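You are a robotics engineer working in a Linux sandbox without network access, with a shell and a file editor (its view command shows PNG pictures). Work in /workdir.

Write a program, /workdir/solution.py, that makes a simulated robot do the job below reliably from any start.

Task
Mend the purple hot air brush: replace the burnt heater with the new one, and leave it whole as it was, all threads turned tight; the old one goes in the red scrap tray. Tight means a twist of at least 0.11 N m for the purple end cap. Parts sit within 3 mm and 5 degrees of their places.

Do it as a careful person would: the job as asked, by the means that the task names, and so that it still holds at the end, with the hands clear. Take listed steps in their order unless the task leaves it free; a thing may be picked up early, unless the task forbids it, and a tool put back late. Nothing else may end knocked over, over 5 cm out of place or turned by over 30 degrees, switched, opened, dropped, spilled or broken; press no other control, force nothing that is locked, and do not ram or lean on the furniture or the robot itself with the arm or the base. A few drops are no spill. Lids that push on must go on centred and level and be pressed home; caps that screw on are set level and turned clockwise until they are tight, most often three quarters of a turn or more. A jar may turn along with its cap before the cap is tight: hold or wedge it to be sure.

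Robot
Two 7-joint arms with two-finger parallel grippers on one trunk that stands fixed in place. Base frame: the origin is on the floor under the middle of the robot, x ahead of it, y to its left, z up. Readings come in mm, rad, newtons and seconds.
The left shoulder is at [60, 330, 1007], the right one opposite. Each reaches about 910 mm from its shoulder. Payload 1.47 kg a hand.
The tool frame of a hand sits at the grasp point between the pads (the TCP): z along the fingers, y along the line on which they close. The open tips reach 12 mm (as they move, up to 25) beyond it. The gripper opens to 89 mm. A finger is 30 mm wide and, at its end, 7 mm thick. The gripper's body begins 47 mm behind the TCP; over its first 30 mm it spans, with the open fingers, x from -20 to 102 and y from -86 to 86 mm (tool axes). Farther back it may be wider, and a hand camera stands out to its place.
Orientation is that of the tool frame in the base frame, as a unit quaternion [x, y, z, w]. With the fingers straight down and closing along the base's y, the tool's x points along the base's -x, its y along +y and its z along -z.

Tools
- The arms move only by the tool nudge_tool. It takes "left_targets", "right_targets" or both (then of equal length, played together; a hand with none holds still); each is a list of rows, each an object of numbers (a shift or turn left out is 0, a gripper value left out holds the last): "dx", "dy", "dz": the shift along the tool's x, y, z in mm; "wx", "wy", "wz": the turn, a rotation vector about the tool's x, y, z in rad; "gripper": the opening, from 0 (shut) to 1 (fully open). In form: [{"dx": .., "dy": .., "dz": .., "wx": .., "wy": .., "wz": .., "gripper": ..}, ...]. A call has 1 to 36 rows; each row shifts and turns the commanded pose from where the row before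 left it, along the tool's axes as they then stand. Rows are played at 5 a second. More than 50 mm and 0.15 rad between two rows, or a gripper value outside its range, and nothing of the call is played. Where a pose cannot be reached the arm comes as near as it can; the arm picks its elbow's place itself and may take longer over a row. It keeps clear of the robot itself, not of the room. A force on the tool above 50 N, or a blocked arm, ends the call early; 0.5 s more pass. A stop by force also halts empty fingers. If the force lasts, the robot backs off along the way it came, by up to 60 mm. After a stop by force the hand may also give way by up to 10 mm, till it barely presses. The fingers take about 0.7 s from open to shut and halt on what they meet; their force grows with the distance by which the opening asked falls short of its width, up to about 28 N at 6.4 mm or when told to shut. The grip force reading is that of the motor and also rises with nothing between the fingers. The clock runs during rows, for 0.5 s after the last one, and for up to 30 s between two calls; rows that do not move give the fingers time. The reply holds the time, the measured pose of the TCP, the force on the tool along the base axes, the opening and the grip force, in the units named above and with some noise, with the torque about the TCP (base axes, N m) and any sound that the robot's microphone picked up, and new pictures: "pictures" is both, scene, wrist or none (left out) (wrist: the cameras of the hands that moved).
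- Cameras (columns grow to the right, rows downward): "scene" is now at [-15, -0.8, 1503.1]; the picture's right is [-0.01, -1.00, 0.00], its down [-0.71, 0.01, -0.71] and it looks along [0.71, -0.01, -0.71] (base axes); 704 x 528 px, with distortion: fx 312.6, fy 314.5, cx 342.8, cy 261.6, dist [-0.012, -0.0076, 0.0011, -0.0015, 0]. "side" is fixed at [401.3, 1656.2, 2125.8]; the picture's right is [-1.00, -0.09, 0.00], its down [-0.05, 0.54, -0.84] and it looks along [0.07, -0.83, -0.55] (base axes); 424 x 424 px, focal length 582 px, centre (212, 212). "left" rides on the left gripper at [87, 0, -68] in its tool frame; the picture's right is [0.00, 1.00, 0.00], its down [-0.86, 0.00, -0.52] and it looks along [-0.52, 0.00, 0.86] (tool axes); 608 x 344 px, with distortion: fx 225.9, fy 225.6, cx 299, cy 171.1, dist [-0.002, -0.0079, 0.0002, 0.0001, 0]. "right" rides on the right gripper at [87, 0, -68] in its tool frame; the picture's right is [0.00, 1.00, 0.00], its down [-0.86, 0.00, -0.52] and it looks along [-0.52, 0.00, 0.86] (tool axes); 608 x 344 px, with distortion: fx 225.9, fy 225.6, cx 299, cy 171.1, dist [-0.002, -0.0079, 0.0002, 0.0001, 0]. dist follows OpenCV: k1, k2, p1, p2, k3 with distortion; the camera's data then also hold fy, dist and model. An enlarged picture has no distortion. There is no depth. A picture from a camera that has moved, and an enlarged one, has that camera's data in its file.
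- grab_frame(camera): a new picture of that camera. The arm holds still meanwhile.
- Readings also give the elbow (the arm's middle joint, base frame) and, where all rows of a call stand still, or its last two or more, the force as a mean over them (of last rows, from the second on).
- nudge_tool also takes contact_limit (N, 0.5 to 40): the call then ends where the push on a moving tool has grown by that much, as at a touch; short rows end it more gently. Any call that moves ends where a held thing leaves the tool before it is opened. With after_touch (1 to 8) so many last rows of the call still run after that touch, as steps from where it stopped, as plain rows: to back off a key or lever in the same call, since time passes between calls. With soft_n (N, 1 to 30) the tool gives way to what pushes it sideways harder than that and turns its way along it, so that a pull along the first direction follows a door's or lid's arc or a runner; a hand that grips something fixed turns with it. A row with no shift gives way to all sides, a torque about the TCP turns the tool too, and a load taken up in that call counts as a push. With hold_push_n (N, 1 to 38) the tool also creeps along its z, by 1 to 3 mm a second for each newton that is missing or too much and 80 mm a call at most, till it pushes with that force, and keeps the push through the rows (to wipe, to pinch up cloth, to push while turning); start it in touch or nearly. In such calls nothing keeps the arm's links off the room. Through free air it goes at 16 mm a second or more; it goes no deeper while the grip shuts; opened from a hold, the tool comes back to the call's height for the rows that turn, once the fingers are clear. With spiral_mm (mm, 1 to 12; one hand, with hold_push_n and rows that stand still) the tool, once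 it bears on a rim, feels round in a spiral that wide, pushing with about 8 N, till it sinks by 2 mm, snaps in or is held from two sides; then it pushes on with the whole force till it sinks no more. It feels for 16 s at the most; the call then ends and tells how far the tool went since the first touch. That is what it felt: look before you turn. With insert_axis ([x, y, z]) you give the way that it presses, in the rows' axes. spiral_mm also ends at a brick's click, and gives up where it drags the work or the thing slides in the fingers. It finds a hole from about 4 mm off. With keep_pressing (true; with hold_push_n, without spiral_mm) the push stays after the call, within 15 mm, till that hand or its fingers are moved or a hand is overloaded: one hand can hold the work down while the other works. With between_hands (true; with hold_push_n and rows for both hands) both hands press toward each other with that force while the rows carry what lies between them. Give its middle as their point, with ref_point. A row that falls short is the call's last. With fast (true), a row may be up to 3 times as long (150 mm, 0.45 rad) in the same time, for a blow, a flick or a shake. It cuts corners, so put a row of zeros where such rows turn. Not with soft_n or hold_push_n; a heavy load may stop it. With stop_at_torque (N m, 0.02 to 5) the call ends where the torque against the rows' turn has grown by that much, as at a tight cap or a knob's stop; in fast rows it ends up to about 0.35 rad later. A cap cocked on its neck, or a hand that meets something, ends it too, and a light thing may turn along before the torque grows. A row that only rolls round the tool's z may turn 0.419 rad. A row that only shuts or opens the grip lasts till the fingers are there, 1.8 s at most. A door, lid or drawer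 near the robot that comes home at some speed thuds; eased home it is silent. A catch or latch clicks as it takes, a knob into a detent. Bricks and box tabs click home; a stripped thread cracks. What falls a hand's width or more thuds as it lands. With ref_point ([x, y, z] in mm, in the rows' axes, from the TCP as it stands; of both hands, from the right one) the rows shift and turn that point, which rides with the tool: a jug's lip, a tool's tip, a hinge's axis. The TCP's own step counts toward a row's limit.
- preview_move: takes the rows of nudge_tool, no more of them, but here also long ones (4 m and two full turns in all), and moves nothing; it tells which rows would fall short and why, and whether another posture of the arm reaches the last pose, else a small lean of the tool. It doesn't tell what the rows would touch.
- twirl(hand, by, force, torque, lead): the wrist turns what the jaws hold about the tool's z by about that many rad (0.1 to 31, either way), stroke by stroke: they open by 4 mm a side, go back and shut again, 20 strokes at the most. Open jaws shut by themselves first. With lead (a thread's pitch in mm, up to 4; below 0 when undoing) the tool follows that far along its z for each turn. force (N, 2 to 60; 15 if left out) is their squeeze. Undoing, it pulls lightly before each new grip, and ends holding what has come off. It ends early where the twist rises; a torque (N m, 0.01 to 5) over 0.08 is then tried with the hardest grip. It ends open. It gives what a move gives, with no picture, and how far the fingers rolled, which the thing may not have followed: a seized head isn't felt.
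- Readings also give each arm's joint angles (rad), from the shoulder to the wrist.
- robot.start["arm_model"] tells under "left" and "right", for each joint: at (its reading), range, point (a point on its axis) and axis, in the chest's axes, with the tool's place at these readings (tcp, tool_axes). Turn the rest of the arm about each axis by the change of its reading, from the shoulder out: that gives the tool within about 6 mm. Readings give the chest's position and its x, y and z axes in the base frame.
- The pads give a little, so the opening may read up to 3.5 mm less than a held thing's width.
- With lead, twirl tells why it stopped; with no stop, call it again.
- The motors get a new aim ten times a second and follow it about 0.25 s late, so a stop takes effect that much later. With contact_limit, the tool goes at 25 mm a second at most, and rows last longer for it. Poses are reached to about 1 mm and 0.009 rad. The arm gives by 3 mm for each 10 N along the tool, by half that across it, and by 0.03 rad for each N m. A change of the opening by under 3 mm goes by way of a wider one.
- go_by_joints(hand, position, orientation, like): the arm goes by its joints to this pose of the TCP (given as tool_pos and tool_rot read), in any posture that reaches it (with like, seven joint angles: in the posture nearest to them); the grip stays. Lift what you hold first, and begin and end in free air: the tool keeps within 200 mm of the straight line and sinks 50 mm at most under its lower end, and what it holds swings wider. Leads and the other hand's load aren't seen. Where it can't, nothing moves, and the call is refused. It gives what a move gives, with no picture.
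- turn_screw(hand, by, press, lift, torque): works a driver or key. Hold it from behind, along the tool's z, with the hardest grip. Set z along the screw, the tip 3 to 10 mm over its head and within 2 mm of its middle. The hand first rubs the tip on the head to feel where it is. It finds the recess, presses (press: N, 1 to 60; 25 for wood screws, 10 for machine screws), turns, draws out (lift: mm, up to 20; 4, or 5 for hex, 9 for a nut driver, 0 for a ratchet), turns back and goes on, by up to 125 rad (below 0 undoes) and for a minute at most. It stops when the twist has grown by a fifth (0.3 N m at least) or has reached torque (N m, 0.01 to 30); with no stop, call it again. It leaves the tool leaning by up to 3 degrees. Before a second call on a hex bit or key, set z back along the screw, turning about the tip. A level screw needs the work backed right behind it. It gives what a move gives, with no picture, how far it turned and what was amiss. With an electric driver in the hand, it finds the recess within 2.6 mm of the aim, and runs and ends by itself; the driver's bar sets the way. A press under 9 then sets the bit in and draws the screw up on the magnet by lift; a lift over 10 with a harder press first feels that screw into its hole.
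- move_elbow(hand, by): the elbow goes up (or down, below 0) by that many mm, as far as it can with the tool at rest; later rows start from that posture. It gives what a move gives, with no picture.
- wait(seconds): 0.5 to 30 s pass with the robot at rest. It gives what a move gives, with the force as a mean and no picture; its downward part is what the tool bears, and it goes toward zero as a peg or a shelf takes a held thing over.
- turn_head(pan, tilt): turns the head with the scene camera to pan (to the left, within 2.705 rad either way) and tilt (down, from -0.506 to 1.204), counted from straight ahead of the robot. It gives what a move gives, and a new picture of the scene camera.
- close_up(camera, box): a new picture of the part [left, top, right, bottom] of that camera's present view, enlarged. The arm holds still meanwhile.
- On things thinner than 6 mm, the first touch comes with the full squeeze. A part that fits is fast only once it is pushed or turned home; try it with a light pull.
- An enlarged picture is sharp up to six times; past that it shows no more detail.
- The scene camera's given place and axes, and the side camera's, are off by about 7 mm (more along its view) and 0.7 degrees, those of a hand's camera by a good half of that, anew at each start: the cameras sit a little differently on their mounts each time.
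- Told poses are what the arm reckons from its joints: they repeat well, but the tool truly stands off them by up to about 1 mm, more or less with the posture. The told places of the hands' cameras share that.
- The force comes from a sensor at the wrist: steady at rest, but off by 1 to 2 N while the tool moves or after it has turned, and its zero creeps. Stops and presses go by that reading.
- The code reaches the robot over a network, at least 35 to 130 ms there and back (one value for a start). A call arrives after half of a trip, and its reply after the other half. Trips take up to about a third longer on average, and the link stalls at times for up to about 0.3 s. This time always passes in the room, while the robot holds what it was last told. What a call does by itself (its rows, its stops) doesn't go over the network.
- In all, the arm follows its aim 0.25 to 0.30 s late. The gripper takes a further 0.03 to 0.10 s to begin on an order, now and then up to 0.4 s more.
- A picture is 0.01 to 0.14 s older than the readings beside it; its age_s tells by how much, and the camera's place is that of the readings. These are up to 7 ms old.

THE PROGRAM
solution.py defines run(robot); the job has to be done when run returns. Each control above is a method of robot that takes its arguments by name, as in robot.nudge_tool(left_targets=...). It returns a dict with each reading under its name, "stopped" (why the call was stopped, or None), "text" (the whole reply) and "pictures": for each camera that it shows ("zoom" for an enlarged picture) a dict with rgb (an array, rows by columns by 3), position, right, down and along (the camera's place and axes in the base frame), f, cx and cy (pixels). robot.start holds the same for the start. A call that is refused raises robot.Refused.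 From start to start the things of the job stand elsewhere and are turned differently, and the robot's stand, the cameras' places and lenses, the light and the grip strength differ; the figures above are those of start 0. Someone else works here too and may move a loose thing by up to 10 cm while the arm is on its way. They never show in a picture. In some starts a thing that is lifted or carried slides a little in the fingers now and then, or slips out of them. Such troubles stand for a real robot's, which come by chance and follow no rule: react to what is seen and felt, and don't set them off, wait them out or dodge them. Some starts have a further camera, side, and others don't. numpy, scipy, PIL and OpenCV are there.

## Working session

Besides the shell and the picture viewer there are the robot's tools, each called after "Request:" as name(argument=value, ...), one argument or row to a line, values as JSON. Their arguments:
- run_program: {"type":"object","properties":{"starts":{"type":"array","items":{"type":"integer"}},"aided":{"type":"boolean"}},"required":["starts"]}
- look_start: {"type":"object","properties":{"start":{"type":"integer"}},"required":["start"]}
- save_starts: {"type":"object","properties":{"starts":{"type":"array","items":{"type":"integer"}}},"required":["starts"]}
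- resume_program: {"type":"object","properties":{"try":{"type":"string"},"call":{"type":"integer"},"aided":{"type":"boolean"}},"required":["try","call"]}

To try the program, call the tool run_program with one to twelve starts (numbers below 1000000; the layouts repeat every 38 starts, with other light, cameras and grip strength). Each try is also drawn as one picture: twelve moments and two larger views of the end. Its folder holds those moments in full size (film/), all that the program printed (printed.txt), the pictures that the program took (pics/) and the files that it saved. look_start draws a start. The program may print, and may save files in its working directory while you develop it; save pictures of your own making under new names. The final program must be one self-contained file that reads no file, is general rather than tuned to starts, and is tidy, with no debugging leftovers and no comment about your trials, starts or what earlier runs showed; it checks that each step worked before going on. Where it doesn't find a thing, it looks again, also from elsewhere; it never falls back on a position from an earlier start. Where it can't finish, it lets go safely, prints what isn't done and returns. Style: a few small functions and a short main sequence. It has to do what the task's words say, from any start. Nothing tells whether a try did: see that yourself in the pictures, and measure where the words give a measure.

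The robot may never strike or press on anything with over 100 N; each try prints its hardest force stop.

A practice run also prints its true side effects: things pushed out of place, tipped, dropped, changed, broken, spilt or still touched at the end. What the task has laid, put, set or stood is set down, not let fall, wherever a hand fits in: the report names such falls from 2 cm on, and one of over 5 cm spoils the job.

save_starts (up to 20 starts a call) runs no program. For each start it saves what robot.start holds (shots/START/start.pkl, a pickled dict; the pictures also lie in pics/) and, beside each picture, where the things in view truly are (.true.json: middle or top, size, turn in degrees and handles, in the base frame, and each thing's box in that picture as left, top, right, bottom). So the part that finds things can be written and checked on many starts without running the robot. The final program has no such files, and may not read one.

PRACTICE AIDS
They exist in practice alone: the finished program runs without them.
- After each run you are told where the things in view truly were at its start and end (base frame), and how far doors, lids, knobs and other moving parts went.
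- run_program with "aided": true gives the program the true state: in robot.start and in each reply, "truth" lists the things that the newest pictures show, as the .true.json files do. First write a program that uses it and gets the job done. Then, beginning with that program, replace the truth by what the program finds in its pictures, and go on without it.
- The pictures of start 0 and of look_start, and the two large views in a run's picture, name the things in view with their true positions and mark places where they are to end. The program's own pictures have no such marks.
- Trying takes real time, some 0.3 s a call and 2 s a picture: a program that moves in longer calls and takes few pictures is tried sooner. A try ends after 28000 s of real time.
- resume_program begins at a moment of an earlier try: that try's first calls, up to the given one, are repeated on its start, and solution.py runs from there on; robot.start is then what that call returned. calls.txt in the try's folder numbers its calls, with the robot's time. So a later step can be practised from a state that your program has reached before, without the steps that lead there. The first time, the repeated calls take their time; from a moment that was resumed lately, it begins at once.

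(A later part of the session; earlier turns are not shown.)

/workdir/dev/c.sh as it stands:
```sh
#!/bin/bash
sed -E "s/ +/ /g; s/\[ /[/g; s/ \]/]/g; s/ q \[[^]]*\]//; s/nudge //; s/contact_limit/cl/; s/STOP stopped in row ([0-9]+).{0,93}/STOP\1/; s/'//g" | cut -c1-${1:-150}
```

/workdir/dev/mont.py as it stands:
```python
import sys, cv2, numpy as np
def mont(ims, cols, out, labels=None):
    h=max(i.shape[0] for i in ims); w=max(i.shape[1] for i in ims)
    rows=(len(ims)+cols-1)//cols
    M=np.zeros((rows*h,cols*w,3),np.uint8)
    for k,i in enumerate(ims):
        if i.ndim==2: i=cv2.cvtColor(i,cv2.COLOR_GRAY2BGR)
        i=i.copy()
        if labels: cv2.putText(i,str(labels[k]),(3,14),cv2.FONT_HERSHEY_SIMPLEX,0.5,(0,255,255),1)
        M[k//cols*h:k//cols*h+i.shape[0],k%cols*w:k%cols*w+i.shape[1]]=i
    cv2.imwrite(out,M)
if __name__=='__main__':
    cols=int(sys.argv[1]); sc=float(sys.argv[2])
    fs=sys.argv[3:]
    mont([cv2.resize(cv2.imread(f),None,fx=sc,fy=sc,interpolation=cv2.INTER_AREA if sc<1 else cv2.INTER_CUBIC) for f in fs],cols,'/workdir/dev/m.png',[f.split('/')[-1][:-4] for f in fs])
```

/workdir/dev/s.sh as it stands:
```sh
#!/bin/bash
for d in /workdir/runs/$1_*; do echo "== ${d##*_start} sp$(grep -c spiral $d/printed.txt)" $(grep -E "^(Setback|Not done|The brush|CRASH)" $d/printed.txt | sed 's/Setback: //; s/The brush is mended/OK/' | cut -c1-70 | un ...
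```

```bash
cd /workdir; cat dev/s2.sh; dev/s2.sh 037; cat runs/037_start58/printed.txt | dev/c.sh 200 | awk '/ scrap \[/{p=1} p' | head -120
```

```text
#!/bin/bash
/workdir/dev/s.sh $1 | sed 's/air diffuser/D/g; s/end cap/C/g; s/bristle barrel/B/g; s/mica sleeve/S/g; s/new heater/H/g; s/the //g; s/does not lie where it seemed to/ghost/g; s/, / /g; s/[][()]//g; s/\.|/|/g; s/|X/\n   X/g'
== 494 sp0 X S 107 31 775 90|9 no hand can get at fallen S|fingers missed S|-> -12 -112 775 90
   X B 111 23 787 90|6 no hand can get at fallen B|-> 34 190 812 0
   X H 18 -126 773 93|something is in way of left hand|fingers missed H|something is in way of left hand|fingers missed H|H ghost|-> -54 95 800 0
   X D 41 56 769 0|-> 41 56 769 0
   X C 153 -147 779 90|-> -47 228 774 0|
== 496 sp0 X H 101 -54 800 0|-> 101 -54 800 0
   X C 14 152 779 90|-> -33 243 774 0
   X S 44 88 775 90|-> -43 100 800 180
   X D 135 113 775 90|2 fingers missed D|-> 49 260 769 0
   X B 89 94 787 90|-> 47 174 812 0|
== 499 sp0 C slipped out of fingers
   X H 95 66 773 93|fingers missed H|-> -43 96 800 0
   X B 44 87 787 90|B is not where it should be|-> 52 225 812 0
   X C -371 -72 63 90|4 C ghost|C is nowhere in sight|2 C ghost|2 no hand can get at fallen C|C ghost|-> -371 -72 63 90
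   X S 55 183 774 90|-> -42 -226 800 0
   X D 74 122 769 180|-> -50 -98 769 0|
== 58 sp0 X C 53 170 774 180|-> -40 231 774 0
   X D 135 121 775 90|-> 32 174 769 0
   X H -20 77 773 93|-> 101 235 800 0
   X B -24 -102 787 90|-> 102 68 812 0|there is no clear way for hand
   X S 72 -170 775 90|-> -48 96 800 0|
== 59 sp0 X B 104 -108 787 90|-> 50 220 812 0
   X S 119 78 775 90|-> -10 244 800 180
   X H 27 -89 773 93|H slipped out of fingers|-> -37 87 800 0
   X C 86 -20 779 90|10 no hand can get at fallen C|-> 86 -20 779 90|D slipped out of fingers
   X D 59 107 769 0|-> 59 107 769 0|
== 60 sp0 X H 80 51 773 93|-> 119 235 800 0
   X C -24 -39 779 90|3 no hand can get at fallen C|C ghost|6 no hand can get at fallen C|-> -24 -39 779 90
   X B 34 198 787 90|-> -39 237 812 0
   X S 91 53 775 90|-> 50 140 800 0
   X D 102 -146 775 90|D ghost|something is in way of left hand|D ghost|something is in way of right hand|D ghost|2 something is in way of right hand|D ghost|there is no room for hand|something is in way of left hand|-> 102 -146 775 90|
== 61 sp0 X B 102 -2 787 90|-> 35 188 812 0
   X S -10 151 775 90|-> -50 96 800 0
   X H 90 -22 788 68|10 H is nowhere in sight|-> 90 -22 788 68|D is not where it should be
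   X D 71 91 769 180|-> 143 87 769 0
   X C -118 27 762 0|-> -118 27 762 0|
== 62 sp0 X D 11 82 769 0|-> 11 82 769 0
   X B 75 -103 787 90|-> 35 187 812 0
   X S 89 45 775 90|-> -55 97 800 180|there is no clear way for hand
   X C 57 -107 774 0|-> 57 -107 774 0
   X H 85 47 773 93|-> -47 223 800 0|
== 63 sp0 there is no clear way for hand
   X S 111 72 774 90|-> -47 99 800 180|B slipped out of fingers
   X B -33 -197 787 90|-> 30 176 812 0
   X H 56 90 773 93|-> -47 -228 800 0
   X C -22 80 779 90|no hand can get at fallen C|C ghost|2 no hand can get at fallen C|C ghost|2 no hand can get at fallen C|C ghost|2 no hand can get at fallen C|-> -22 81 779 90
   X D 103 62 769 180|-> -38 233 769 0|
== 64 sp0 X C 23 -111 779 90|-> -42 -228 774 0
   X S 83 9 775 90|10 no hand can get at fallen S|-> 82 10 775 90
   X D -6 -129 775 108|there is no room for hand|6 D ghost|2 no hand can get at fallen D|D ghost|-> -6 -129 775 108|
== 65 sp0 X D 5 -82 775 90|-> 66 77 769 0|there is no clear way for hand
   X B 17 -157 786 90|-> 25 174 812 0
   X H 53 -106 773 93|-> 141 83 800 0
   X C 40 -143 12 0|7 C ghost|no hand can get at fallen C|C ghost|no hand can get at fallen C|-> 40 -143 12 0
   X S 113 179 775 90|-> -39 -226 800 0|
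== 96 sp0 X H 107 81 773 93|-> -42 225 800 0
   X C 83 110 779 90|4 C did not come to stand|-> 41 -143 774 0
   X B 6 191 787 90|-> 102 225 812 0
   X D 2 -197 775 90|10 no hand can get at fallen D|-> 2 -197 775 90
   X S 2 191 775 90|-> 55 120 800 180|
S[321.3] scrap [burnt heater]
 r find_tray (array([451.1, -222.7, 766.]), [454.0, -220.0, 766.0])
 r find_tray (array([451.1, -222.7, 766.]), [454.0, -220.0, 766.0])
 m[322.9] r n1 [320.1 -430.1 1120.2 0. 9.9] F [-0.1 0. -0.1] Tz 0.0 w 79.6 
 m[326.0] r n12 [521.7 -9.9 1050.9 -25.4 0.2] F [0.5 -0.1 0.1] Tz -0.02 w 79.6 
 m[330.5] r n18 [520.9 -10.4 1050.6 94.9 -0.] F [0.3 0. -0.2] Tz 0.02 w 79.2 
 f35 rods thread r[44, 45] k3 [521. -10.8 977.8] d [-0.1 -0.1 -2.] lean 0.0 s 0.51 
 r choose_grasp (right, array([521. , -10.8, 950.8, 34.7, 20.]))
 m[332.3] r n1 [520.9 -10.4 1050.5 94.9 -0.1] F [0.1 -0.2 -0.4] Tz 0.03 w 35.6 
 m[335.0] r n10 [521.3 -10.3 1033.4 34.5 20.4] F [0.1 -0.1 0.2] Tz 0.03 w 35.6 
 m[339.9] r n21 {cl: 6} [521.1 -9.9 952.2 34.7 20.] F [-0.1 0. -0.2] Tz 0.01 w 35.6 
 m[340.9] r n1 [521.1 -10. 952.4 34.8 20.] F [0.1 -0.2 0.3] Tz 0.01 w 18.8 
 m[342.5] r n5 {cl: 12} [521.1 -11. 959.7 34.7 19.9] F [0.2 -0.1 -0.4] Tz 0.0 w 18.8 [heard: pop]
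 m[347.6] r n22 {cl: 12} [521.5 -10.6 1068.4 34.7 20.] F [-0.1 -0.2 -0.2] Tz 0.02 w 18.8 
 r lift True
S[347.6] set_down []
 m[348.7] r n2 [521.6 -10.1 1082.8 34.7 20.] F [0. 0.2 -0.2] Tz -0.01 w 18.8 
 m[353.3] r n3 [499.6 -83.2 1054.9 43.1 13.4] F [0.1 0. -0.4] Tz 0.02 w 18.8 
 m[355.7] r n5 [452.4 -222.2 942.2 24.8 20.] F [0.1 -0.2 -0.3] Tz 0.01 w 18.8 
 f36 burnt heater r[46] k2 [452. -222.6 867.6] d [-0.1 -0.1 0.] lean 0.0 s 0.60 err [1. -0.6 -0.4] tilt 0 yaw -100.0
 f37 burnt heater r[46] k4 [452.5 -222.4 867.3] d [0.4 0.1 2.4] lean 0.7 s 0.63 err [1. -0.6 -0.7] tilt 0 yaw -100.0
 m[356.9] r n1 [452.4 -222.1 942.4 24.8 20.] F [0. 0. -0.2] Tz 0.0 w 18.8 
 m[362.4] r n24 {cl: 5} [452.4 -221.7 848.5 24.8 20.] F [-0.1 0. -0.2] Tz -0.01 w 18.8 
 m[364.6] r n17 {cl: 3.5} [453. -222. 839.9 24.8 20.] F [0.2 0. 0.1] Tz 0.01 w 18.8 STOP8l 
 m[365.7] r n1 [453. -222. 839.9 24.8 20.] F [0.1 0.1 -0.2] Tz 0.01 w 34.8 
 m[367.6] r n6 [453.6 -222.3 927. 24.6 19.6] F [0.2 -0.1 -0.3] Tz 0.02 w 34.8 
 f38 burnt heater r[47] k2 [452.9 -222.6 766.] d [1.7 0.1 0.] lean 0.0 s 0.70 err [0.9 -0.6 0.] tilt 0 yaw -100.0
 m[371.5] r n4 [333.4 -256. 1010.7 9. 17.6] F [0. -0.2 0.] Tz 0.01 w 34.8 
 m[373.4] r n6 [320.4 -430.7 1120. -0. 9.8] F [0.4 -0.1 0.] Tz -0.01 w 34.8 
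 m[374.6] r go_by n0 [320. -429.9 1119.3 0.1 9.9] F [0.1 0. -0.2] Tz -0.02 w 34.8 
 m[375.5] r n1 {cl: 15} [320. -430. 1120.7 -0.2 10.1] F [-0.3 -0.4 -0.1] Tz 0.01 w 34.8 
 r find_tray (array([451. , -222.8, 766.]), [454.0, -220.0, 766.0])
 m[376.9] r n1 [320.1 -429.8 1120.9 -0.1 10.1] F [-0.2 -0.2 0.2] Tz 0.0 w 80.0 
 m[380.1] r n12 [521.5 -10.7 1048.4 -25.5 0.1] F [0. 0.1 0.3] Tz -0.01 w 80.0 
 m[384.6] r n18 [521.8 -10.9 1048.8 94.9 -0.3] F [0.1 -0.2 0.3] Tz 0.04 w 80.0 
 f39 rods thread r[49, 50] k3 [521. -10.9 978.4] d [-0. -0.1 -1.4] lean 0.0 s 0.52 
 r choose_grasp (left, array([559.2, -155.1, 790. , -106.5, 0.]))
 m[386.2] l n1 [319.7 430. 1120.1 -0.1 10.4] F [-0.7 0.1 -0.5] Tz -0.01 w 50.0 
 m[389.7] r n14 [319.7 -430.4 1120.1 0.1 10.2] F [-0.1 -0.1 0.4] Tz -0.01 w 80.0 
 m[391.3] r go_by n0 [320.3 -430. 1119.3 0.1 10.] F [0. 0. -0.2] Tz 0.0 w 80.0 
 m[392.1] r n1 {cl: 15} [320. -429.9 1120.3 0.1 10.1] F [0. -0.2 -0.1] Tz 0.0 w 80.0 
 m[400.2] l n18 [449.8 -46.7 947.2 -119.3 0.] F [-0.5 0.3 0.] Tz 0.01 w 50.0 
 m[401.9] l n1 [449.8 -46.8 944.2 -119.3 0.1] F [-0.5 0.3 -0.1] Tz 0.01 w 50.0 
 m[404.3] l n5 [559.3 -155.4 896.1 -106.5 -0.] F [-0.4 0.1 -0.1] Tz 0.0 w 50.0 
 f40 end cap l[51] k2 [557.5 -153.9 762.] d [-1.7 1.2 0.] lean 0.0 s 0.38 err [-0.5 0.1 0.5] tilt 0 yaw 44.0
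 m[405.3] l n1 {cl: 6} [557.2 -153.6 895. -106.5 -0.1] F [-0.2 0.2 0.1] Tz 0.0 w 50.0 
 m[412.2] l n27 {cl: 6} [558. -154.3 789. -106.6 -0.1] F [0. 0. 0.] Tz 0.0 w 50.0 
 f41 end cap l[52] k2 [557.3 -154.2 762.] d [-0.3 -0.3 0.] lean 0.0 s 0.49 err [-0.7 -0.2 0.5] tilt 0 yaw 44.0
 m[413.7] l n1 [558. -154.3 789.1 -106.6 -0.1] F [-0.2 0.1 0.] Tz 0.0 w 34.0 
 m[415.3] l n5 {cl: 12} [557.8 -154.2 797. -106.6 0.] F [0. 0.1 -0.5] Tz 0.0 w 34.0 
 m[416.2] l n1 {cl: 12} [557.9 -154.4 797.1 -106.7 0.] F [0.2 0.1 0.] Tz 0.01 w 34.0 
 r lift True
 m[418.4] l n7 [557.5 -154.2 894.9 -106.6 -0.] F [-0.4 0.1 0.] Tz 0.01 w 34.0 
 m[423.5] l n10 [638.5 -28. 895. -51.3 31.5] F [0.1 -0.1 -0.2] Tz -0.01 w 34.0 
 m[425.9] l n9 [625.1 94.7 898.2 10.3 40.1] F [0.5 0. 0.] Tz 0.0 w 34.0 
 m[427.5] l n4 [597.2 153.7 883.7 -6.1 58.9] F [0.6 0.4 -0.2] Tz -0.06 w 34.0 
 m[429.3] l n1 [597.2 153.3 883.7 -6.1 58.9] F [0.5 0.2 0.1] Tz -0.05 w 50.0 [heard: thud]
 m[433.6] l n3 [533. 125.5 931.2 0.4 54.] F [0.4 0. -0.2] Tz -0.01 w 50.0 
 m[436.4] l n11 [319.6 429.8 1120.3 0.1 10.1] F [-0.3 -0.1 -0.4] Tz 0.02 w 50.0 
 m[441.6] l go_by n0 [320. 429.7 1119.8 -0.1 10.1] F [0. -0.1 0.1] Tz 0.0 w 50.0 
 m[442.4] l n1 {cl: 15} [320.2 430.7 1120.1 -0.1 10.1] F [-0.2 0. -0.3] Tz 0.0 w 50.0 
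Setback: X end cap ([53, 170, 774], 180)
S[442.4] search [end cap]
 m[443.4] r n1 [319.9 -429.8 1120.4 0.1 10.] F [0. -0.2 0.2] Tz 0.01 w 80.0 
 m[447.9] r n15 [402.7 137.8 1060.2 3.8 35.] F [-0.1 -0.3 0.1] Tz 0.07 w 80.0 
 m[449.5] r n1 [400.5 140.5 1057.8 3.8 34.8] F [0.2 -0.2 0.] Tz 0.06 w 80.0 
 f42 end cap r[55] k2 [578.4 157.3 762.] d [-0.5 0.3 0.] lean 0.0 s 0.23 err [4.4 -1.7 0.5] tilt 180 yaw 9.0
 f43 end cap r[55] k2 [575.2 157.2 787.] d [-3.7 0.1 0.] lean 0.0 s 0.51 err [1.2 -1.8 0.5] tilt 180 yaw 9.0
 f44 end cap r[56] k2 [578.5 157.4 762.] d [-6.4 -1.6 0.] lean 0.0 s 0.24 err [4.5 -1.6 0.5] tilt 180 yaw 9.0
 f45 end cap r[56] k2 [580.9 157.6 787.] d [-4. -1.4 0.] lean 0.0 s 0.16 err [6.9 -1.4 0.5] tilt 180 yaw 9.0
S[449.5] stand_up [end cap]
 m[454.1] r n15 [319.2 -429.1 1121.4 -0.1 10.] F [-0.1 -0.3 -0.1] Tz 0.0 w 80.0 
 m[455.0] r go_by n0 [320.2 -429.5 1120.1 -0.1 9.9] F [0.2 0. -0.1] Tz 0.0 w 80.0 
 m[455.9] r n1 {cl: 15} [319.7 -430.5 1120.3 -0.1 10.] F [0. 0. 0.1] Tz 0.0 w 80.0 
 m[457.2] l n1 [320. 430.5 1120.3 -0.1 9.9] F [-0.1 -0.1 0.1] Tz 0.0 w 80.0 
 m[460.3] l n12 [575.9 156.8 894.2 -78.6 10.2] F [-0.2 0. 0.2] Tz 0.01 w 80.0 
 m[464.7] l n18 [575.4 157.2 893.8 41.8 9.8] F [-0.3 -0.4 -0.5] Tz 0.01 w 80.0 
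 f46 end cap l[59, 60] k3 [572.2 158.4 768.2] d [-3. 1.3 6.2] lean 0.0 s 0.28 err [-1.8 -0.6 6.7] tilt 180 yaw 9.0
 f47 end cap l[59, 60] k3 [572.1 158.7 786.1] d [-3.1 1.6 -0.9] lean 0.0 s 0.54 err [-1.9 -0.3 -0.4] tilt 180 yaw 9.0
 r choose_righting (left, array([577.9, 168.7, 789.8, -120. , 55.]), array([479. , 221.1, 762.]), np.int64(-35))
 m[468.8] l n1 [575.4 157.1 894. 41.5 9.9] F [-0.2 -0.1 0.] Tz 0.0 w 50.0 
 m[474.3] l n24 [578.2 169.4 889.1 -119.8 54.9] F [0.7 0.2 0.1] Tz -0.06 w 50.0 
 m[479.6] l n23 {cl: 6} [577.8 167.7 797.9 -119.6 55.] F [0.2 0.1 0.3] Tz -0.01 w 50.0 
 m[482.2] l n11 {cl: 3.5} [577.5 167.8 787.2 -119.6 55.] F [-0.2 0. 0.5] Tz 0.02 w 50.0 STOP10 
 m[483.1] l n1 [577.8 167.9 789.4 -119.6 55.] F [-0.2 0. 0.] Tz 0.02 w 50.0 
 m[484.4] l n1 [577.7 167.9 789.2 -119.6 55.] F [-0.3 0.1 0.1] Tz 0.01 w 34.4 
 r choose_lying [547.3 187.6 791.1 -119.6 -35.]
 m[487.1] l n9 [577.5 168.3 912.9 -120.2 55.3] F [0. 0. -0.6] Tz -0.01 w 34.4 
 m[492.3] l n11 [552.4 202.6 911.9 -108. -16.] F [-1.2 0. -0.3] Tz -0.04 w 34.4 
 m[493.8] l n4 [547.1 187.3 895.8 -119.8 -35.3] F [-1.6 -0.1 -0.6] Tz -0.12 w 34.4 
 m[499.4] l n25 {cl: 6} [547.2 188.7 798.7 -119.7 -35.2] F [0.1 -0.1 -0.1] Tz 0.02 w 34.4 
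 m[501.7] l n11 {cl: 3.5} [547.9 188.4 791. -119.7 -35.2] F [-0.1 -0.1 0.3] Tz -0.01 w 34.4 STOP8i 
 m[502.7] l n1 [547.9 188.4 791. -119.7 -35.1] F [-0.2 0.1 -0.2] Tz -0.02 w 50.4 
 m[503.8] l n1 [547.9 188.4 791. -119.7 -35.2] F [0.1 0. 0.] Tz 0.0 w 80.4 
 m[505.9] l n7 [547.6 188.5 893.3 -119.8 -35.1] F [-0.2 0.1 -0.3] Tz -0.04 w 80.4 
 m[508.6] l n10 [555.6 203. 893.2 -74.7 10.] F [0.4 -0.1 -0.1] Tz -0.02 w 80.4 
 m[512.9] l n18 [555.8 202.2 892.9 45.5 9.6] F [0.1 -0.3 -0.5] Tz -0.01 w 80.4 
 f48 end cap l[61, 62] k4 [543.3 193.2 778.9] d [-6.1 2.1 -1.4] lean 0.5 s 0.34 err [-0.6 0.1 -0.1] tilt 90 yaw -29.0
 f49 end cap l[61, 62] k4 [543. 193.6 777.8] d [-6.5 2.4 -4.3] lean 0.8 s 0.18 err [-0.8 0.2 -3.1] tilt 90 yaw -29.0
 f50 end cap l[61, 62] k4 [543.6 194.1 777.6] d [-5.8 2.9 -0.8] lean 0.4 s 0.20 err [-0.2 0.8 0.5] tilt 90 yaw -29.0
 f51 end cap l[61, 62] k4 [544.7 194.6 781.5] d [-4.9 3. -2.4] lean 5.0 s 0.16 err [-0.3 1.5 -1.1] tilt 90 yaw -29.0
 f52 end cap l[61, 62] k4 [544.4 196.1 776.9] d [-5.2 4.5 0.2] lean 2.5 s 0.16 err [0.8 2.2 1.5] tilt 90 yaw -29.0
 f53 end cap l[61, 62] k4 [555.3 213.9 780.1] d [-6.4 1.1 -0.2] lean 1.4 s 0.15 err [-1.1 -0.9 1.1] tilt 90 yaw -29.0
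 f54 end cap l[61, 62] k4 [554.3 212.1 785.6] d [-7.4 -0.6 3.5] lean 1.0 s 0.13 err [-2. -2.6 4.8] tilt 90 yaw -29.0
 f55 end cap l[61, 62] k4 [550.5 210.1 770.2] d [-11.2 -2.5 -8.3] lean 3.6 s 0.14 err [-4.9 -5. -7.] tilt 90 yaw -29.0
 f56 end cap l[61, 62] k4 [552.3 209.7 777.8] d [-9.2 -2.6 -6.] lean 2.9 s 0.15 err [-4.1 -4.3 -4.7] tilt 90 yaw -29.0
 f57 end cap l[61, 62] k4 [552.6 211. 776.5] d [-8.9 -1.4 -0.2] lean 5.7 s 0.23 err [-2.2 -4. 1.1] tilt 90 yaw -29.0
 r choose_righting (left, array([555. , 214.1, 790.4, -119.1, 55.]), array([479. , 221.1, 762.]), np.int64(-35))
 m[522.9] l n1 [555.9 202.5 893. 45.4 9.6] F [0.5 -0.3 -0.3] Tz -0.01 w 50.4 
 m[528.6] l n25 [554.9 214.9 889.2 -119.3 55.] F [1.5 0.1 0.] Tz -0.17 w 50.4 
 m[533.9] l n23 {cl: 6} [554.4 213.4 798.8 -119.3 55.1] F [0.2 0. 0.2] Tz -0.01 w 50.4 
 m[536.7] l n11 {cl: 3.5} [554.2 213.9 787.1 -119.2 54.9] F [-0.4 0.1 0.4] Tz 0.01 w 50.4 STOP11 
 m[537.5] l n1 [554.3 214. 789.3 -118.9 55.1] F [-0.1 0.2 -0.2] Tz 0.02 w 50.4 
 m[538.8] l n1 [554.4 214. 789.5 -119. 55.1] F [-0.2 0.2 0.1] Tz 0.03 w 34.0 
S[538.8] set_down []
 m[541.0] l n8 [554.4 213.4 894.6 -119.1 55.] F [-0.3 0. -0.3] Tz 0.02 w 34.0 
 m[546.9] l n12 [495.4 212.5 901.1 -51.5 9.8] F [-1.2 -0.3 -0.5] Tz 0.03 w 34.0 
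 m[548.9] l n7 [487.5 214.5 893.6 -36.7 -34.8] F [-2.1 -0.4 -0.2] Tz -0.14 w 34.0 
 f58 end cap l[63] k2 [482.5 218.1 870.] d [3.6 -2.6 0.] lean 0.0 s 0.25 err [3.6 -2.8 1.5] tilt 0 yaw -10.0
 f59 end cap l[63] k4 [477.6 220.9 867.3] d [-1.3 0.2 -0.] lean 4.0 s 0.56 err [-2.1 0.5 -1.2] tilt 0 yaw -10.0
```

View /workdir/runs/037_start58/film.png

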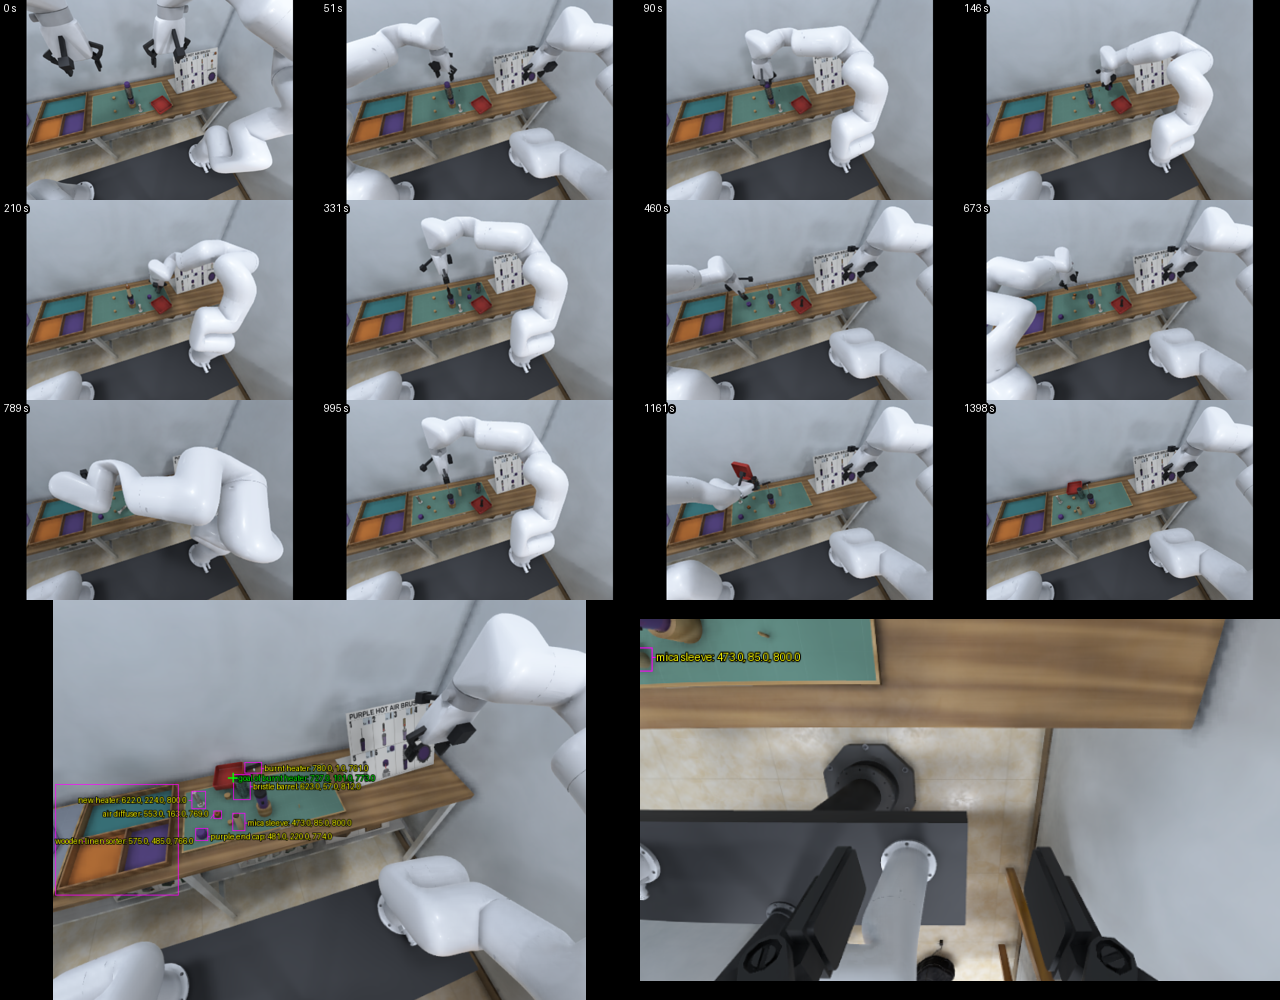

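```bash
cd /workdir; cat runs/037_start58/printed.txt | dev/c.sh 180 | awk '/X bristle/{p=1} p' | grep -v "s 0\.[0-3]" | head -60
```

```text
Setback: X bristle barrel ([-24, -102, 787], 90)
S[1039.0] search [bristle barrel]
 m[1040.2] r n1 [320.6 -430.3 1119.6 0.3 10.2] F [0.1 -0.2 0.] Tz 0.01 w 80.4 
 m[1043.1] r n11 [340.6 -11.6 1058.1 -1.3 35.] F [0.2 -0.4 -0.3] Tz 0.05 w 80.4 
 m[1044.5] r n1 [340.4 -11.6 1058.4 -1.3 35.] F [0. -0.4 0.] Tz 0.07 w 80.4 
 m[1046.9] r n8 [500.2 218.9 1059.1 1.2 35.2] F [0.6 -0.1 0.3] Tz 0.04 w 80.4 
 m[1048.3] r n1 [500.1 218.7 1059.5 1.2 35.2] F [0. 0. 0.2] Tz 0.04 w 80.4 
 m[1051.0] r n10 [401.4 -130.8 1059.4 0.8 35.5] F [-0.3 -0.2 0.1] Tz 0.05 w 80.4 
 m[1053.2] r n1 [401.5 -130.8 1059.4 0.7 35.4] F [0.1 0. 0.] Tz 0.05 w 80.4 
 m[1055.3] r n7 [401.8 139. 1059.6 3.9 35.1] F [0.4 -0.6 0.2] Tz 0.09 w 80.4 
 m[1056.7] r n1 [401.2 139.1 1059.2 4. 35.1] F [0.1 0. 0.2] Tz 0.04 w 80.4 
 m[1058.9] r n7 [521.2 -11.2 1051.4 -25.4 0.2] F [0.1 -0.2 -0.4] Tz 0.01 w 80.4 
 m[1063.3] r n18 [520.7 -10.4 1051.8 94.8 -0.2] F [0. -0.2 -0.2] Tz 0.03 w 80.4 
 f173 rods thread r[152, 153] k3 [520.6 -10.8 978.6] d [-0.4 0.2 -3.] lean 0.0 s 0.53 
S[1063.3] search [bristle barrel]
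 m[1064.6] r n1 [520.9 -10.5 1051.1 94.8 -0.2] F [0.2 -0.1 0.] Tz 0.03 w 80.4 
 m[1068.3] r n15 [340.8 -11.7 1058.4 -1.5 35.1] F [-0.4 0.2 -0.5] Tz 0.04 w 80.4 
 f176 bristle barrel r[155] k3 [547. -100.8 785.5] d [-2. -1.4 0.] lean 0.0 s 0.41 err [2. -1.6 -1.5] tilt 90 yaw -74.0
 f177 bristle barrel r[156] k3 [546.8 -100.1 785.5] d [-4.1 -5.1 0.] lean 3.6 s 0.40 err [1.8 -1.2 -1.5] tilt 90 yaw -74.0
 f179 bristle barrel r[157] k3 [547. -100.6 785.5] d [-3.8 4.4 0.] lean 4.0 s 0.41 err [2. -1.4 -1.5] tilt 90 yaw -74.0
 f181 bristle barrel r[158] k3 [547. -100.7 785.5] d [4.1 -7.7 0.] lean 4.0 s 0.41 err [1.9 -1.5 -1.5] tilt 90 yaw -74.0
S[1068.3] stand_up [bristle barrel]
 m[1091.9] r n11 [321.1 -429.8 1120. 0.3 9.9] F [-0.2 0. -0.2] Tz -0.01 w 80.4 
 m[1096.1] r go_by n0 [320. -429.5 1119.9 0.2 10.] F [0.2 -0.1 -0.2] Tz 0.01 w 80.4 
 m[1096.9] r n1 {cl: 15} [319.8 -430.5 1120.1 -0.5 10.] F [-0.2 -0.1 0.] Tz 0.0 w 80.4 
 m[1098.1] r n1 [319.9 -430.5 1120.1 -0.3 10.] F [-0.1 -0.1 -0.2] Tz 0.0 w 80.4 
 m[1102.5] r n6 [357.4 -274.6 1015.9 -35.5 9.8] F [0.2 0.4 -0.1] Tz 0.0 w 80.4 
 m[1105.3] r n7 [499.2 -115.2 896.2 -34.1 10.2] F [0.1 0.1 -0.1] Tz -0.01 w 80.4 
 m[1110.5] r n18 [499. -114.6 895.8 86.4 15.] F [0.3 -0.1 0.2] Tz 0.06 w 80.4 
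 f183 bristle barrel r[161, 162] k4 [546.3 -99.6 786.1] d [-0.7 1.2 0.6] lean 0.3 s 0.55 err [1.4 -0.7 -0.9] tilt 90 yaw -74.0
 f188 bristle barrel r[161, 162] k4 [453.4 -126.8 785.4] d [2.5 1.5 -0.1] lean 0.3 s 0.43 err [4.4 0.2 -1.6] tilt 90 yaw -74.0
 r choose_righting (left, array([476.5, -120.1, 793.2, -163.7, -20.]), array([630.6, 65.2, 762.]), np.int64(70))
 m[1121.5] l n1 [320.3 429.5 1120.3 -0.4 10.] F [-0.4 0. -0.1] Tz 0.0 w 62.8 
 m[1126.7] r n11 [371.7 -221. 1041.3 9.7 11.2] F [0.2 0.5 0.1] Tz -0.01 w 80.4 
 m[1128.7] r n6 [321. -430.7 1120.7 0. 9.8] F [0.2 0.1 -0.2] Tz 0.0 w 80.4 
 m[1130.4] r go_by n0 [320.1 -430.1 1119.8 0. 10.] F [0.2 0.4 0.3] Tz 0.0 w 80.4 
 m[1131.2] r n1 {cl: 15} [319.9 -430.2 1119.9 0. 10.1] F [0. -0.1 0.1] Tz 0.0 w 80.4 
 m[1136.7] l n24 [475.3 -121.4 894.6 -163.8 -19.9] F [-0.3 0.6 0.2] Tz -0.02 w 62.8 
 m[1137.6] l n1 [477.2 -120.1 891.3 -163.6 -19.9] F [-0.3 0.9 0.4] Tz -0.03 w 62.8 
 m[1142.9] l n23 {cl: 6} [476.2 -120.8 811.8 -163.6 -20.1] F [-0.1 0.7 2.2] Tz 0.01 w 63.2 STOP23 
 m[1143.8] l n1 [476.1 -120.4 812.6 -163.8 -20.] F [0. 0.1 -0.1] Tz -0.01 w 62.8 
 m[1149.4] l n1 [476. -121. 814.5 -163.5 -20.1] F [-0.8 -1.4 3.1] Tz 0.02 w 50.0 
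S[1149.4] set_down []
 m[1151.7] l n8 [475.9 -120.7 917. -163.6 -20.2] F [0. -0.3 -2.2] Tz 0.02 w 50.0 
 m[1154.5] l n4 [581.6 -74.1 1011.2 -145.7 -17.] F [-0.2 -0.7 -1.6] Tz 0.01 w 50.0 
 m[1159.2] l n20 [607.6 82.8 939.9 -35.9 69.8] F [0.8 -0.6 -2.] Tz -0.02 w 50.0 
 f193 bristle barrel l[163] k2 [628.8 64.8 866.4] d [-1.6 -1.2 0.] lean 0.0 s 0.43 err [-1.1 -0.1 -0.6] tilt 1 yaw 23.0
 f194 bristle barrel l[163] k4 [628.9 64.8 866.8] d [-1.5 -1.2 18.5] lean 0.2 s 0.44 err [-1.2 -0. -0.2] tilt 1 yaw 23.0
 m[1160.5] l n1 [607.5 82.4 939.9 -35.8 69.8] F [0.7 -0.6 -2.2] Tz 0.0 w 50.0 
 m[1166.2] l n25 {cl: 5} [607.8 81.9 844.1 -35.8 69.8] F [-0.1 0.1 -1.5] Tz -0.01 w 50.0 
 m[1168.7] l n17 {cl: 3.5} [608.4 82.1 835.2 -35.6 69.9] F [0.1 0. -0.1] Tz 0.0 w 50.0 STOP10 
 m[1169.8] l n1 [607.6 82.3 835.2 -35.6 69.9] F [-0.2 -0.1 0.] Tz 0.01 w 63.2 
 m[1171.4] l n5 [607.9 81.5 901.1 -36.6 69.7] F [-0.1 0.2 0.1] Tz -0.01 w 63.2 
 m[1175.9] l n5 [479.4 202.8 976. -53.1 53.7] F [-0.2 0. 0.] Tz 0.02 w 63.2 
 m[1178.5] l n10 [318.8 430. 1119.3 0. 10.3] F [-1. -0.2 -0.1] Tz 0.0 w 63.2 
 m[1180.0] l go_by n0 [320.6 429.9 1120.3 -0.2 10.1] F [-0.9 0. 0.] Tz 0.01 w 63.2 
 m[1180.9] l n1 {cl: 15} [319.4 430.1 1120.5 0.4 10.1] F [0. -0.2 -0.1] Tz 0.0 w 63.2 
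Setback: -> ([102, 68, 812], 0)
 m[1181.9] r n1 [320. -430. 1120. 0. 10.1] F [-0.1 -0.1 -0.2] Tz 0.0 w 80.4 
 m[1185.1] r n12 [520.7 -10.5 1049.2 -25.1 -0.] F [-0.2 0. -0.2] Tz 0.0 w 80.4 
```

```bash
cd /workdir; cat runs/037_start96/printed.txt | dev/c.sh 180 | awk '/X end cap/{p=1} p' | awk '/choose_righting/{p=1} p' | head -64; grep -n "mica sleeve.*k4" runs/037_start96/printed.txt | grep "s 0.[4-9]" | tail -4 | cut -c1-150
```

```text
 r choose_righting (right, array([600.2, 104.5, 791.7, 131.7, -20.]), array([561.1, -153.8, 762.]), np.int64(70))
 m[698.3] r n1 [319.7 -429.5 1120.4 0. 10.] F [-0.2 0.1 -0.3] Tz 0.0 w 50.0 
 m[701.6] l n13 [320.8 430.6 1120.4 -0. 10.] F [0.1 -0.2 0.] Tz -0.01 w 80.3 
 m[703.2] l go_by n0 [320.2 429.7 1119.9 -0.3 9.9] F [-0.4 -0.6 0.] Tz 0.01 w 80.3 
 m[704.0] l n1 {cl: 15} [320. 429.7 1119.7 0.2 9.9] F [0.4 -0.1 0.2] Tz 0.0 w 80.3 
 m[708.9] r n8 [463.4 -194.4 1070.1 46. -4.7] F [-0.5 0. 0.4] Tz 0.02 w 50.0 
 m[711.0] r n7 [617.4 -9.9 979.8 81.5 -4.3] F [-0.4 -0.2 -0.1] Tz 0.02 w 50.0 
 m[714.1] r n8 [600.4 105.3 894. 131.8 -19.9] F [-0.9 -0.2 -0.3] Tz 0.05 w 50.0 
 m[719.4] r n24 {cl: 6} [601.4 105.7 803.5 131.7 -19.9] F [-0.2 0.4 4.5] Tz 0.02 w 50.4 
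 m[721.0] r n11 {cl: 3.5} [601.4 105.8 803.6 131.6 -19.7] F [-1.1 0. 2.5] Tz 0.02 w 50.0 STOP5l 
 m[721.8] r n1 [600.9 104.7 804.6 131.6 -19.8] F [0. 0.3 0.2] Tz 0.0 w 50.0 
 m[722.9] r n1 [601.2 104.5 805.7 131.6 -19.8] F [-0.1 -0.5 0.4] Tz 0.0 w 33.8 
S[722.9] set_down []
 m[725.2] r n8 [601. 104.9 913.2 131.5 -19.8] F [-0.2 -0.2 -0.3] Tz 0.01 w 33.8 
 m[730.0] r n14 [627.9 -17.5 938.3 49.3 31.6] F [0.9 0.5 -0.2] Tz 0.01 w 33.8 
 m[733.0] r n12 [558.3 -133. 902.5 -26.2 48.1] F [0.8 0.1 -1.7] Tz -0.1 w 33.8 
 m[734.5] r n4 [535.2 -144.4 890. -19.4 70.3] F [0.7 0.2 -2.] Tz -0.1 w 33.8 
 f113 end cap r[102] k2 [559.6 -153.6 873.4] d [-1.5 0.1 -0.] lean 0.0 s 0.47 err [-0.4 0.4 0.9] tilt 0 yaw -155.0
 f114 end cap r[102] k4 [559.9 -153.8 872.] d [-1.2 -0. 1.4] lean 0.6 s 0.50 err [0.1 0.2 -0.5] tilt 0 yaw -155.0
 m[735.5] r n1 [536.5 -145.4 889.7 -19.7 70.2] F [0.8 0.1 -2.1] Tz -0.1 w 33.8 
 m[741.3] r n26 {cl: 5} [537.3 -145.2 795.4 -19.4 70.2] F [1.2 0.2 0.8] Tz 0.02 w 33.8 STOP26
 m[742.5] r n17 {cl: 3.5} [536.8 -145.1 795.5 -19.4 70.2] F [0.6 0.1 1.2] Tz 0.0 w 33.8 STOP3l 
 f115 end cap r[103] k2 [562.8 -155.1 762.] d [1.7 -1.3 0.] lean 0.0 s 0.17 err [1.8 -1.1 -15.5] tilt 0 yaw -155.0
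Setback: the end cap did not come to stand.
 m[745.2] r n10 {cl: 6} [536.6 -144.9 804.2 -20.4 70.2] F [-0.1 0.1 0.2] Tz -0.02 w 33.8 
 m[745.9] r n1 {cl: 6} [536.6 -144.9 804.3 -20.3 70.] F [-0.1 0. -0.2] Tz 0.0 w 33.8 
 r lift True
S[745.9] set_down []
 m[747.7] r n6 [535.7 -145.2 890.5 -20.3 70.1] F [0.3 -0.1 0.1] Tz -0.01 w 33.8 
 m[748.7] r n1 [538.5 -143.4 889.1 -25.5 70.2] F [-0.1 -0.1 0.1] Tz 0.02 w 33.8 
 f116 end cap r[104] k2 [561.7 -154.4 872.4] d [-0.5 0. -0.] lean 0.0 s 0.49 err [-0.3 0.6 0.9] tilt 0 yaw -160.0
 f117 end cap r[104] k4 [562. -154.5 871.3] d [-0.2 -0.1 1.6] lean 0.5 s 0.51 err [0.1 0.4 -0.2] tilt 0 yaw -160.0
 m[749.6] r n1 [538.5 -143.5 889.1 -25.6 70.3] F [-0.1 0. -0.2] Tz 0.01 w 33.8 
 m[755.5] r n26 {cl: 5} [538.1 -143.4 794.3 -24.4 70.2] F [0.3 -0.1 -0.1] Tz -0.01 w 33.8 STOP26
 m[756.7] r n17 {cl: 3.5} [538.3 -143.1 794.4 -25.2 70.1] F [0. 0.2 0.6] Tz -0.02 w 33.8 STOP3l 
 f118 end cap r[105] k2 [566.3 -160.3 762.] d [4.4 -5.8 0.] lean 0.0 s 0.15 err [4.3 -6.3 -14.5] tilt 0 yaw -160.0
Setback: the end cap did not come to stand.
 m[759.4] r n10 {cl: 6} [537.7 -143.8 802.9 -24.2 70.2] F [-0.1 0.1 -0.2] Tz -0.01 w 33.8 
 m[760.2] r n1 {cl: 6} [537.7 -143.7 802.9 -24.3 70.] F [0. 0. -0.2] Tz 0.0 w 33.8 
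 r lift True
S[760.2] set_down []
 m[761.9] r n6 [537.2 -144.5 889.2 -25.2 70.] F [0. -0.1 -0.3] Tz 0.0 w 33.8 
 m[762.7] r n1 [538.9 -143.6 889.6 -25.9 70.7] F [0. 0. -0.1] Tz 0.0 w 33.8 
 f119 end cap r[106] k2 [562.2 -154.6 873.1] d [-0.1 -0.2 -0.] lean 0.0 s 0.47 err [0.1 0.4 0.6] tilt 0 yaw -160.0
 f120 end cap r[106] k4 [562.5 -154.8 871.9] d [0.2 -0.4 1.5] lean 0.5 s 0.50 err [0.5 0.2 -0.6] tilt 0 yaw -160.0
 m[763.7] r n1 [538.8 -143.9 889.6 -25.9 70.7] F [-0.1 0. -0.3] Tz 0.01 w 33.8 
 m[769.6] r n26 {cl: 5} [538.7 -143.9 794.3 -25. 70.3] F [0.4 -0.1 0.8] Tz -0.01 w 33.8 STOP26
 m[770.7] r n17 {cl: 3.5} [538.2 -143.7 794.4 -24.8 70.3] F [0.3 -0.2 0.7] Tz 0.01 w 33.8 STOP3l 
 f121 end cap r[107] k2 [562.9 -156. 762.] d [1. -1.4 0.] lean 0.0 s 0.17 err [0.9 -1. -14.5] tilt 0 yaw -161.0
Setback: the end cap did not come to stand.
 m[773.4] r n10 {cl: 6} [538.2 -143. 802.7 -25.8 70.1] F [-0.3 -0.2 -0.2] Tz 0.05 w 33.8 
 m[774.1] r n1 {cl: 6} [537.8 -143.9 802.7 -24.5 70.3] F [-0.1 -0.1 -0.2] Tz 0.01 w 33.8 
 r lift True
S[774.1] set_down []
 m[776.1] r n6 [537.4 -143.7 889. -24.5 70.3] F [0.1 0. -0.2] Tz -0.01 w 33.8 
 m[776.9] r n1 [538.8 -143.9 890.1 -24.3 70.3] F [0.1 -0.1 0.] Tz 0.01 w 33.8 
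 f122 end cap r[108] k2 [562.2 -154.8 873.5] d [0. -0.1 0.] lean 0.0 s 0.49 err [0.2 0.2 1.] tilt 0 yaw -160.0
 f123 end cap r[108] k4 [562.4 -154.9 872.5] d [0.2 -0.2 1.7] lean 0.6 s 0.50 err [0.5 0.1 0.] tilt 0 yaw -160.0
 m[777.8] r n1 [538.8 -143.6 890. -25. 70.3] F [0.2 0. -0.2] Tz -0.02 w 33.8 
 m[783.8] r n26 {cl: 5} [538.7 -143.5 793.8 -24.8 70.3] F [0.3 -0.1 1.] Tz 0.03 w 33.8 STOP26
 m[784.9] r n17 {cl: 3.5} [538.3 -142.5 793.8 -25.8 70.1] F [0.8 0.2 0.4] Tz -0.02 w 33.8 STOP3l 
 f124 end cap r[109] k2 [567.6 -159.9 762.] d [5.7 -5.3 0.] lean 0.0 s 0.15 err [5.6 -5.9 -14.5] tilt 1 yaw -160.0
Setback: the end cap did not come to stand.
 m[787.6] r n10 {cl: 6} [538.1 -143.2 802.3 -25.4 70.2] F [-0.1 0.2 -0.3] Tz -0.01 w 33.8 
1378: f487 mica sleeve l[369, 370] k4 [616.9  77.7 765.9] d [ 1.3  4.4 -2.1] lean 2.1 s 0.41 err [-0.6  0.7 -3.5] tilt 90 yaw -115.0
1381: f490 mica sleeve l[369, 370] k4 [550.2 110.8 774. ] d [3.2 5.9 0.4] lean 0.2 s 0.60 err [ 0.6  0.7 -1. ] tilt 90 yaw -115.0
1382: f491 mica sleeve l[369, 370] k4 [550.2 112.2 777.7] d [ 2.9  7.5 -1.5] lean 2.8 s 0.41 err [-0.5  0.8 -2.9] tilt 90 yaw -115.0
1400: f496 mica sleeve l[371] k4 [573.5 109.4 866.8] d [-0.5  0.3  2.6] lean 0.4 s 0.65 err [-0.5  0.6 -0.2] tilt 180 yaw -122.0
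```

```bash
cd /workdir; python3 dev/fv.py 620 2 037_start96:p369,p370 037_start60:p$(grep -m1 -A60 "X end cap" runs/037_start60/printed.txt | grep -o "end cap [lr]\[[0-9]*\]" | head -1 | grep -o "[0-9]*") 2>&1 | tail -3; grep -A400 "X air diff" runs/037_start60/printed.txt | grep -E "choose_r|Setback|k4.*s 0.[3-9]" | cut -c1-170 | head -30
```

```text
Setback: X air diffuser ([102, -146, 775], 90)
Setback: the air diffuser does not lie where it seemed to.
 f523 air diffuser l[395, 396] k4 [626.4  48.4 776.3] d [-0.9  1.4  1.3] lean 0.0 s 0.35 err [ 0.2 -0.4  1.3] tilt 90 yaw 56.0
 r choose_righting ('left', array([623.3,  50.5, 790.3, -34.1,   0. ]), array([480.2, 283.1, 762. ]), 0)
Setback: something is in the way of the left hand.
Setback: the air diffuser does not lie where it seemed to.
 f595 air diffuser l[443, 444] k4 [626.   48.5 776.5] d [-1.6  1.4  1.5] lean 0.8 s 0.35 err [-0.2 -0.3  1.5] tilt 90 yaw 56.0
 r choose_righting ('right', array([614.1,  56.7, 794.6, 145.7, -30. ]), array([476.3, -36.9, 762. ]), np.int64(60))
Setback: something is in the way of the right hand.
Setback: the air diffuser does not lie where it seemed to.
 f659 air diffuser l[485, 486] k4 [626.   48.8 775.2] d [-0.8  1.   0.2] lean 0.1 s 0.35 err [-0.2 -0.   0.2] tilt 90 yaw 56.0
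 r choose_righting ('right', array([612.3,  58. , 793. , -33.6,  40. ]), array([476.1, -37.1, 762. ]), 40)
```

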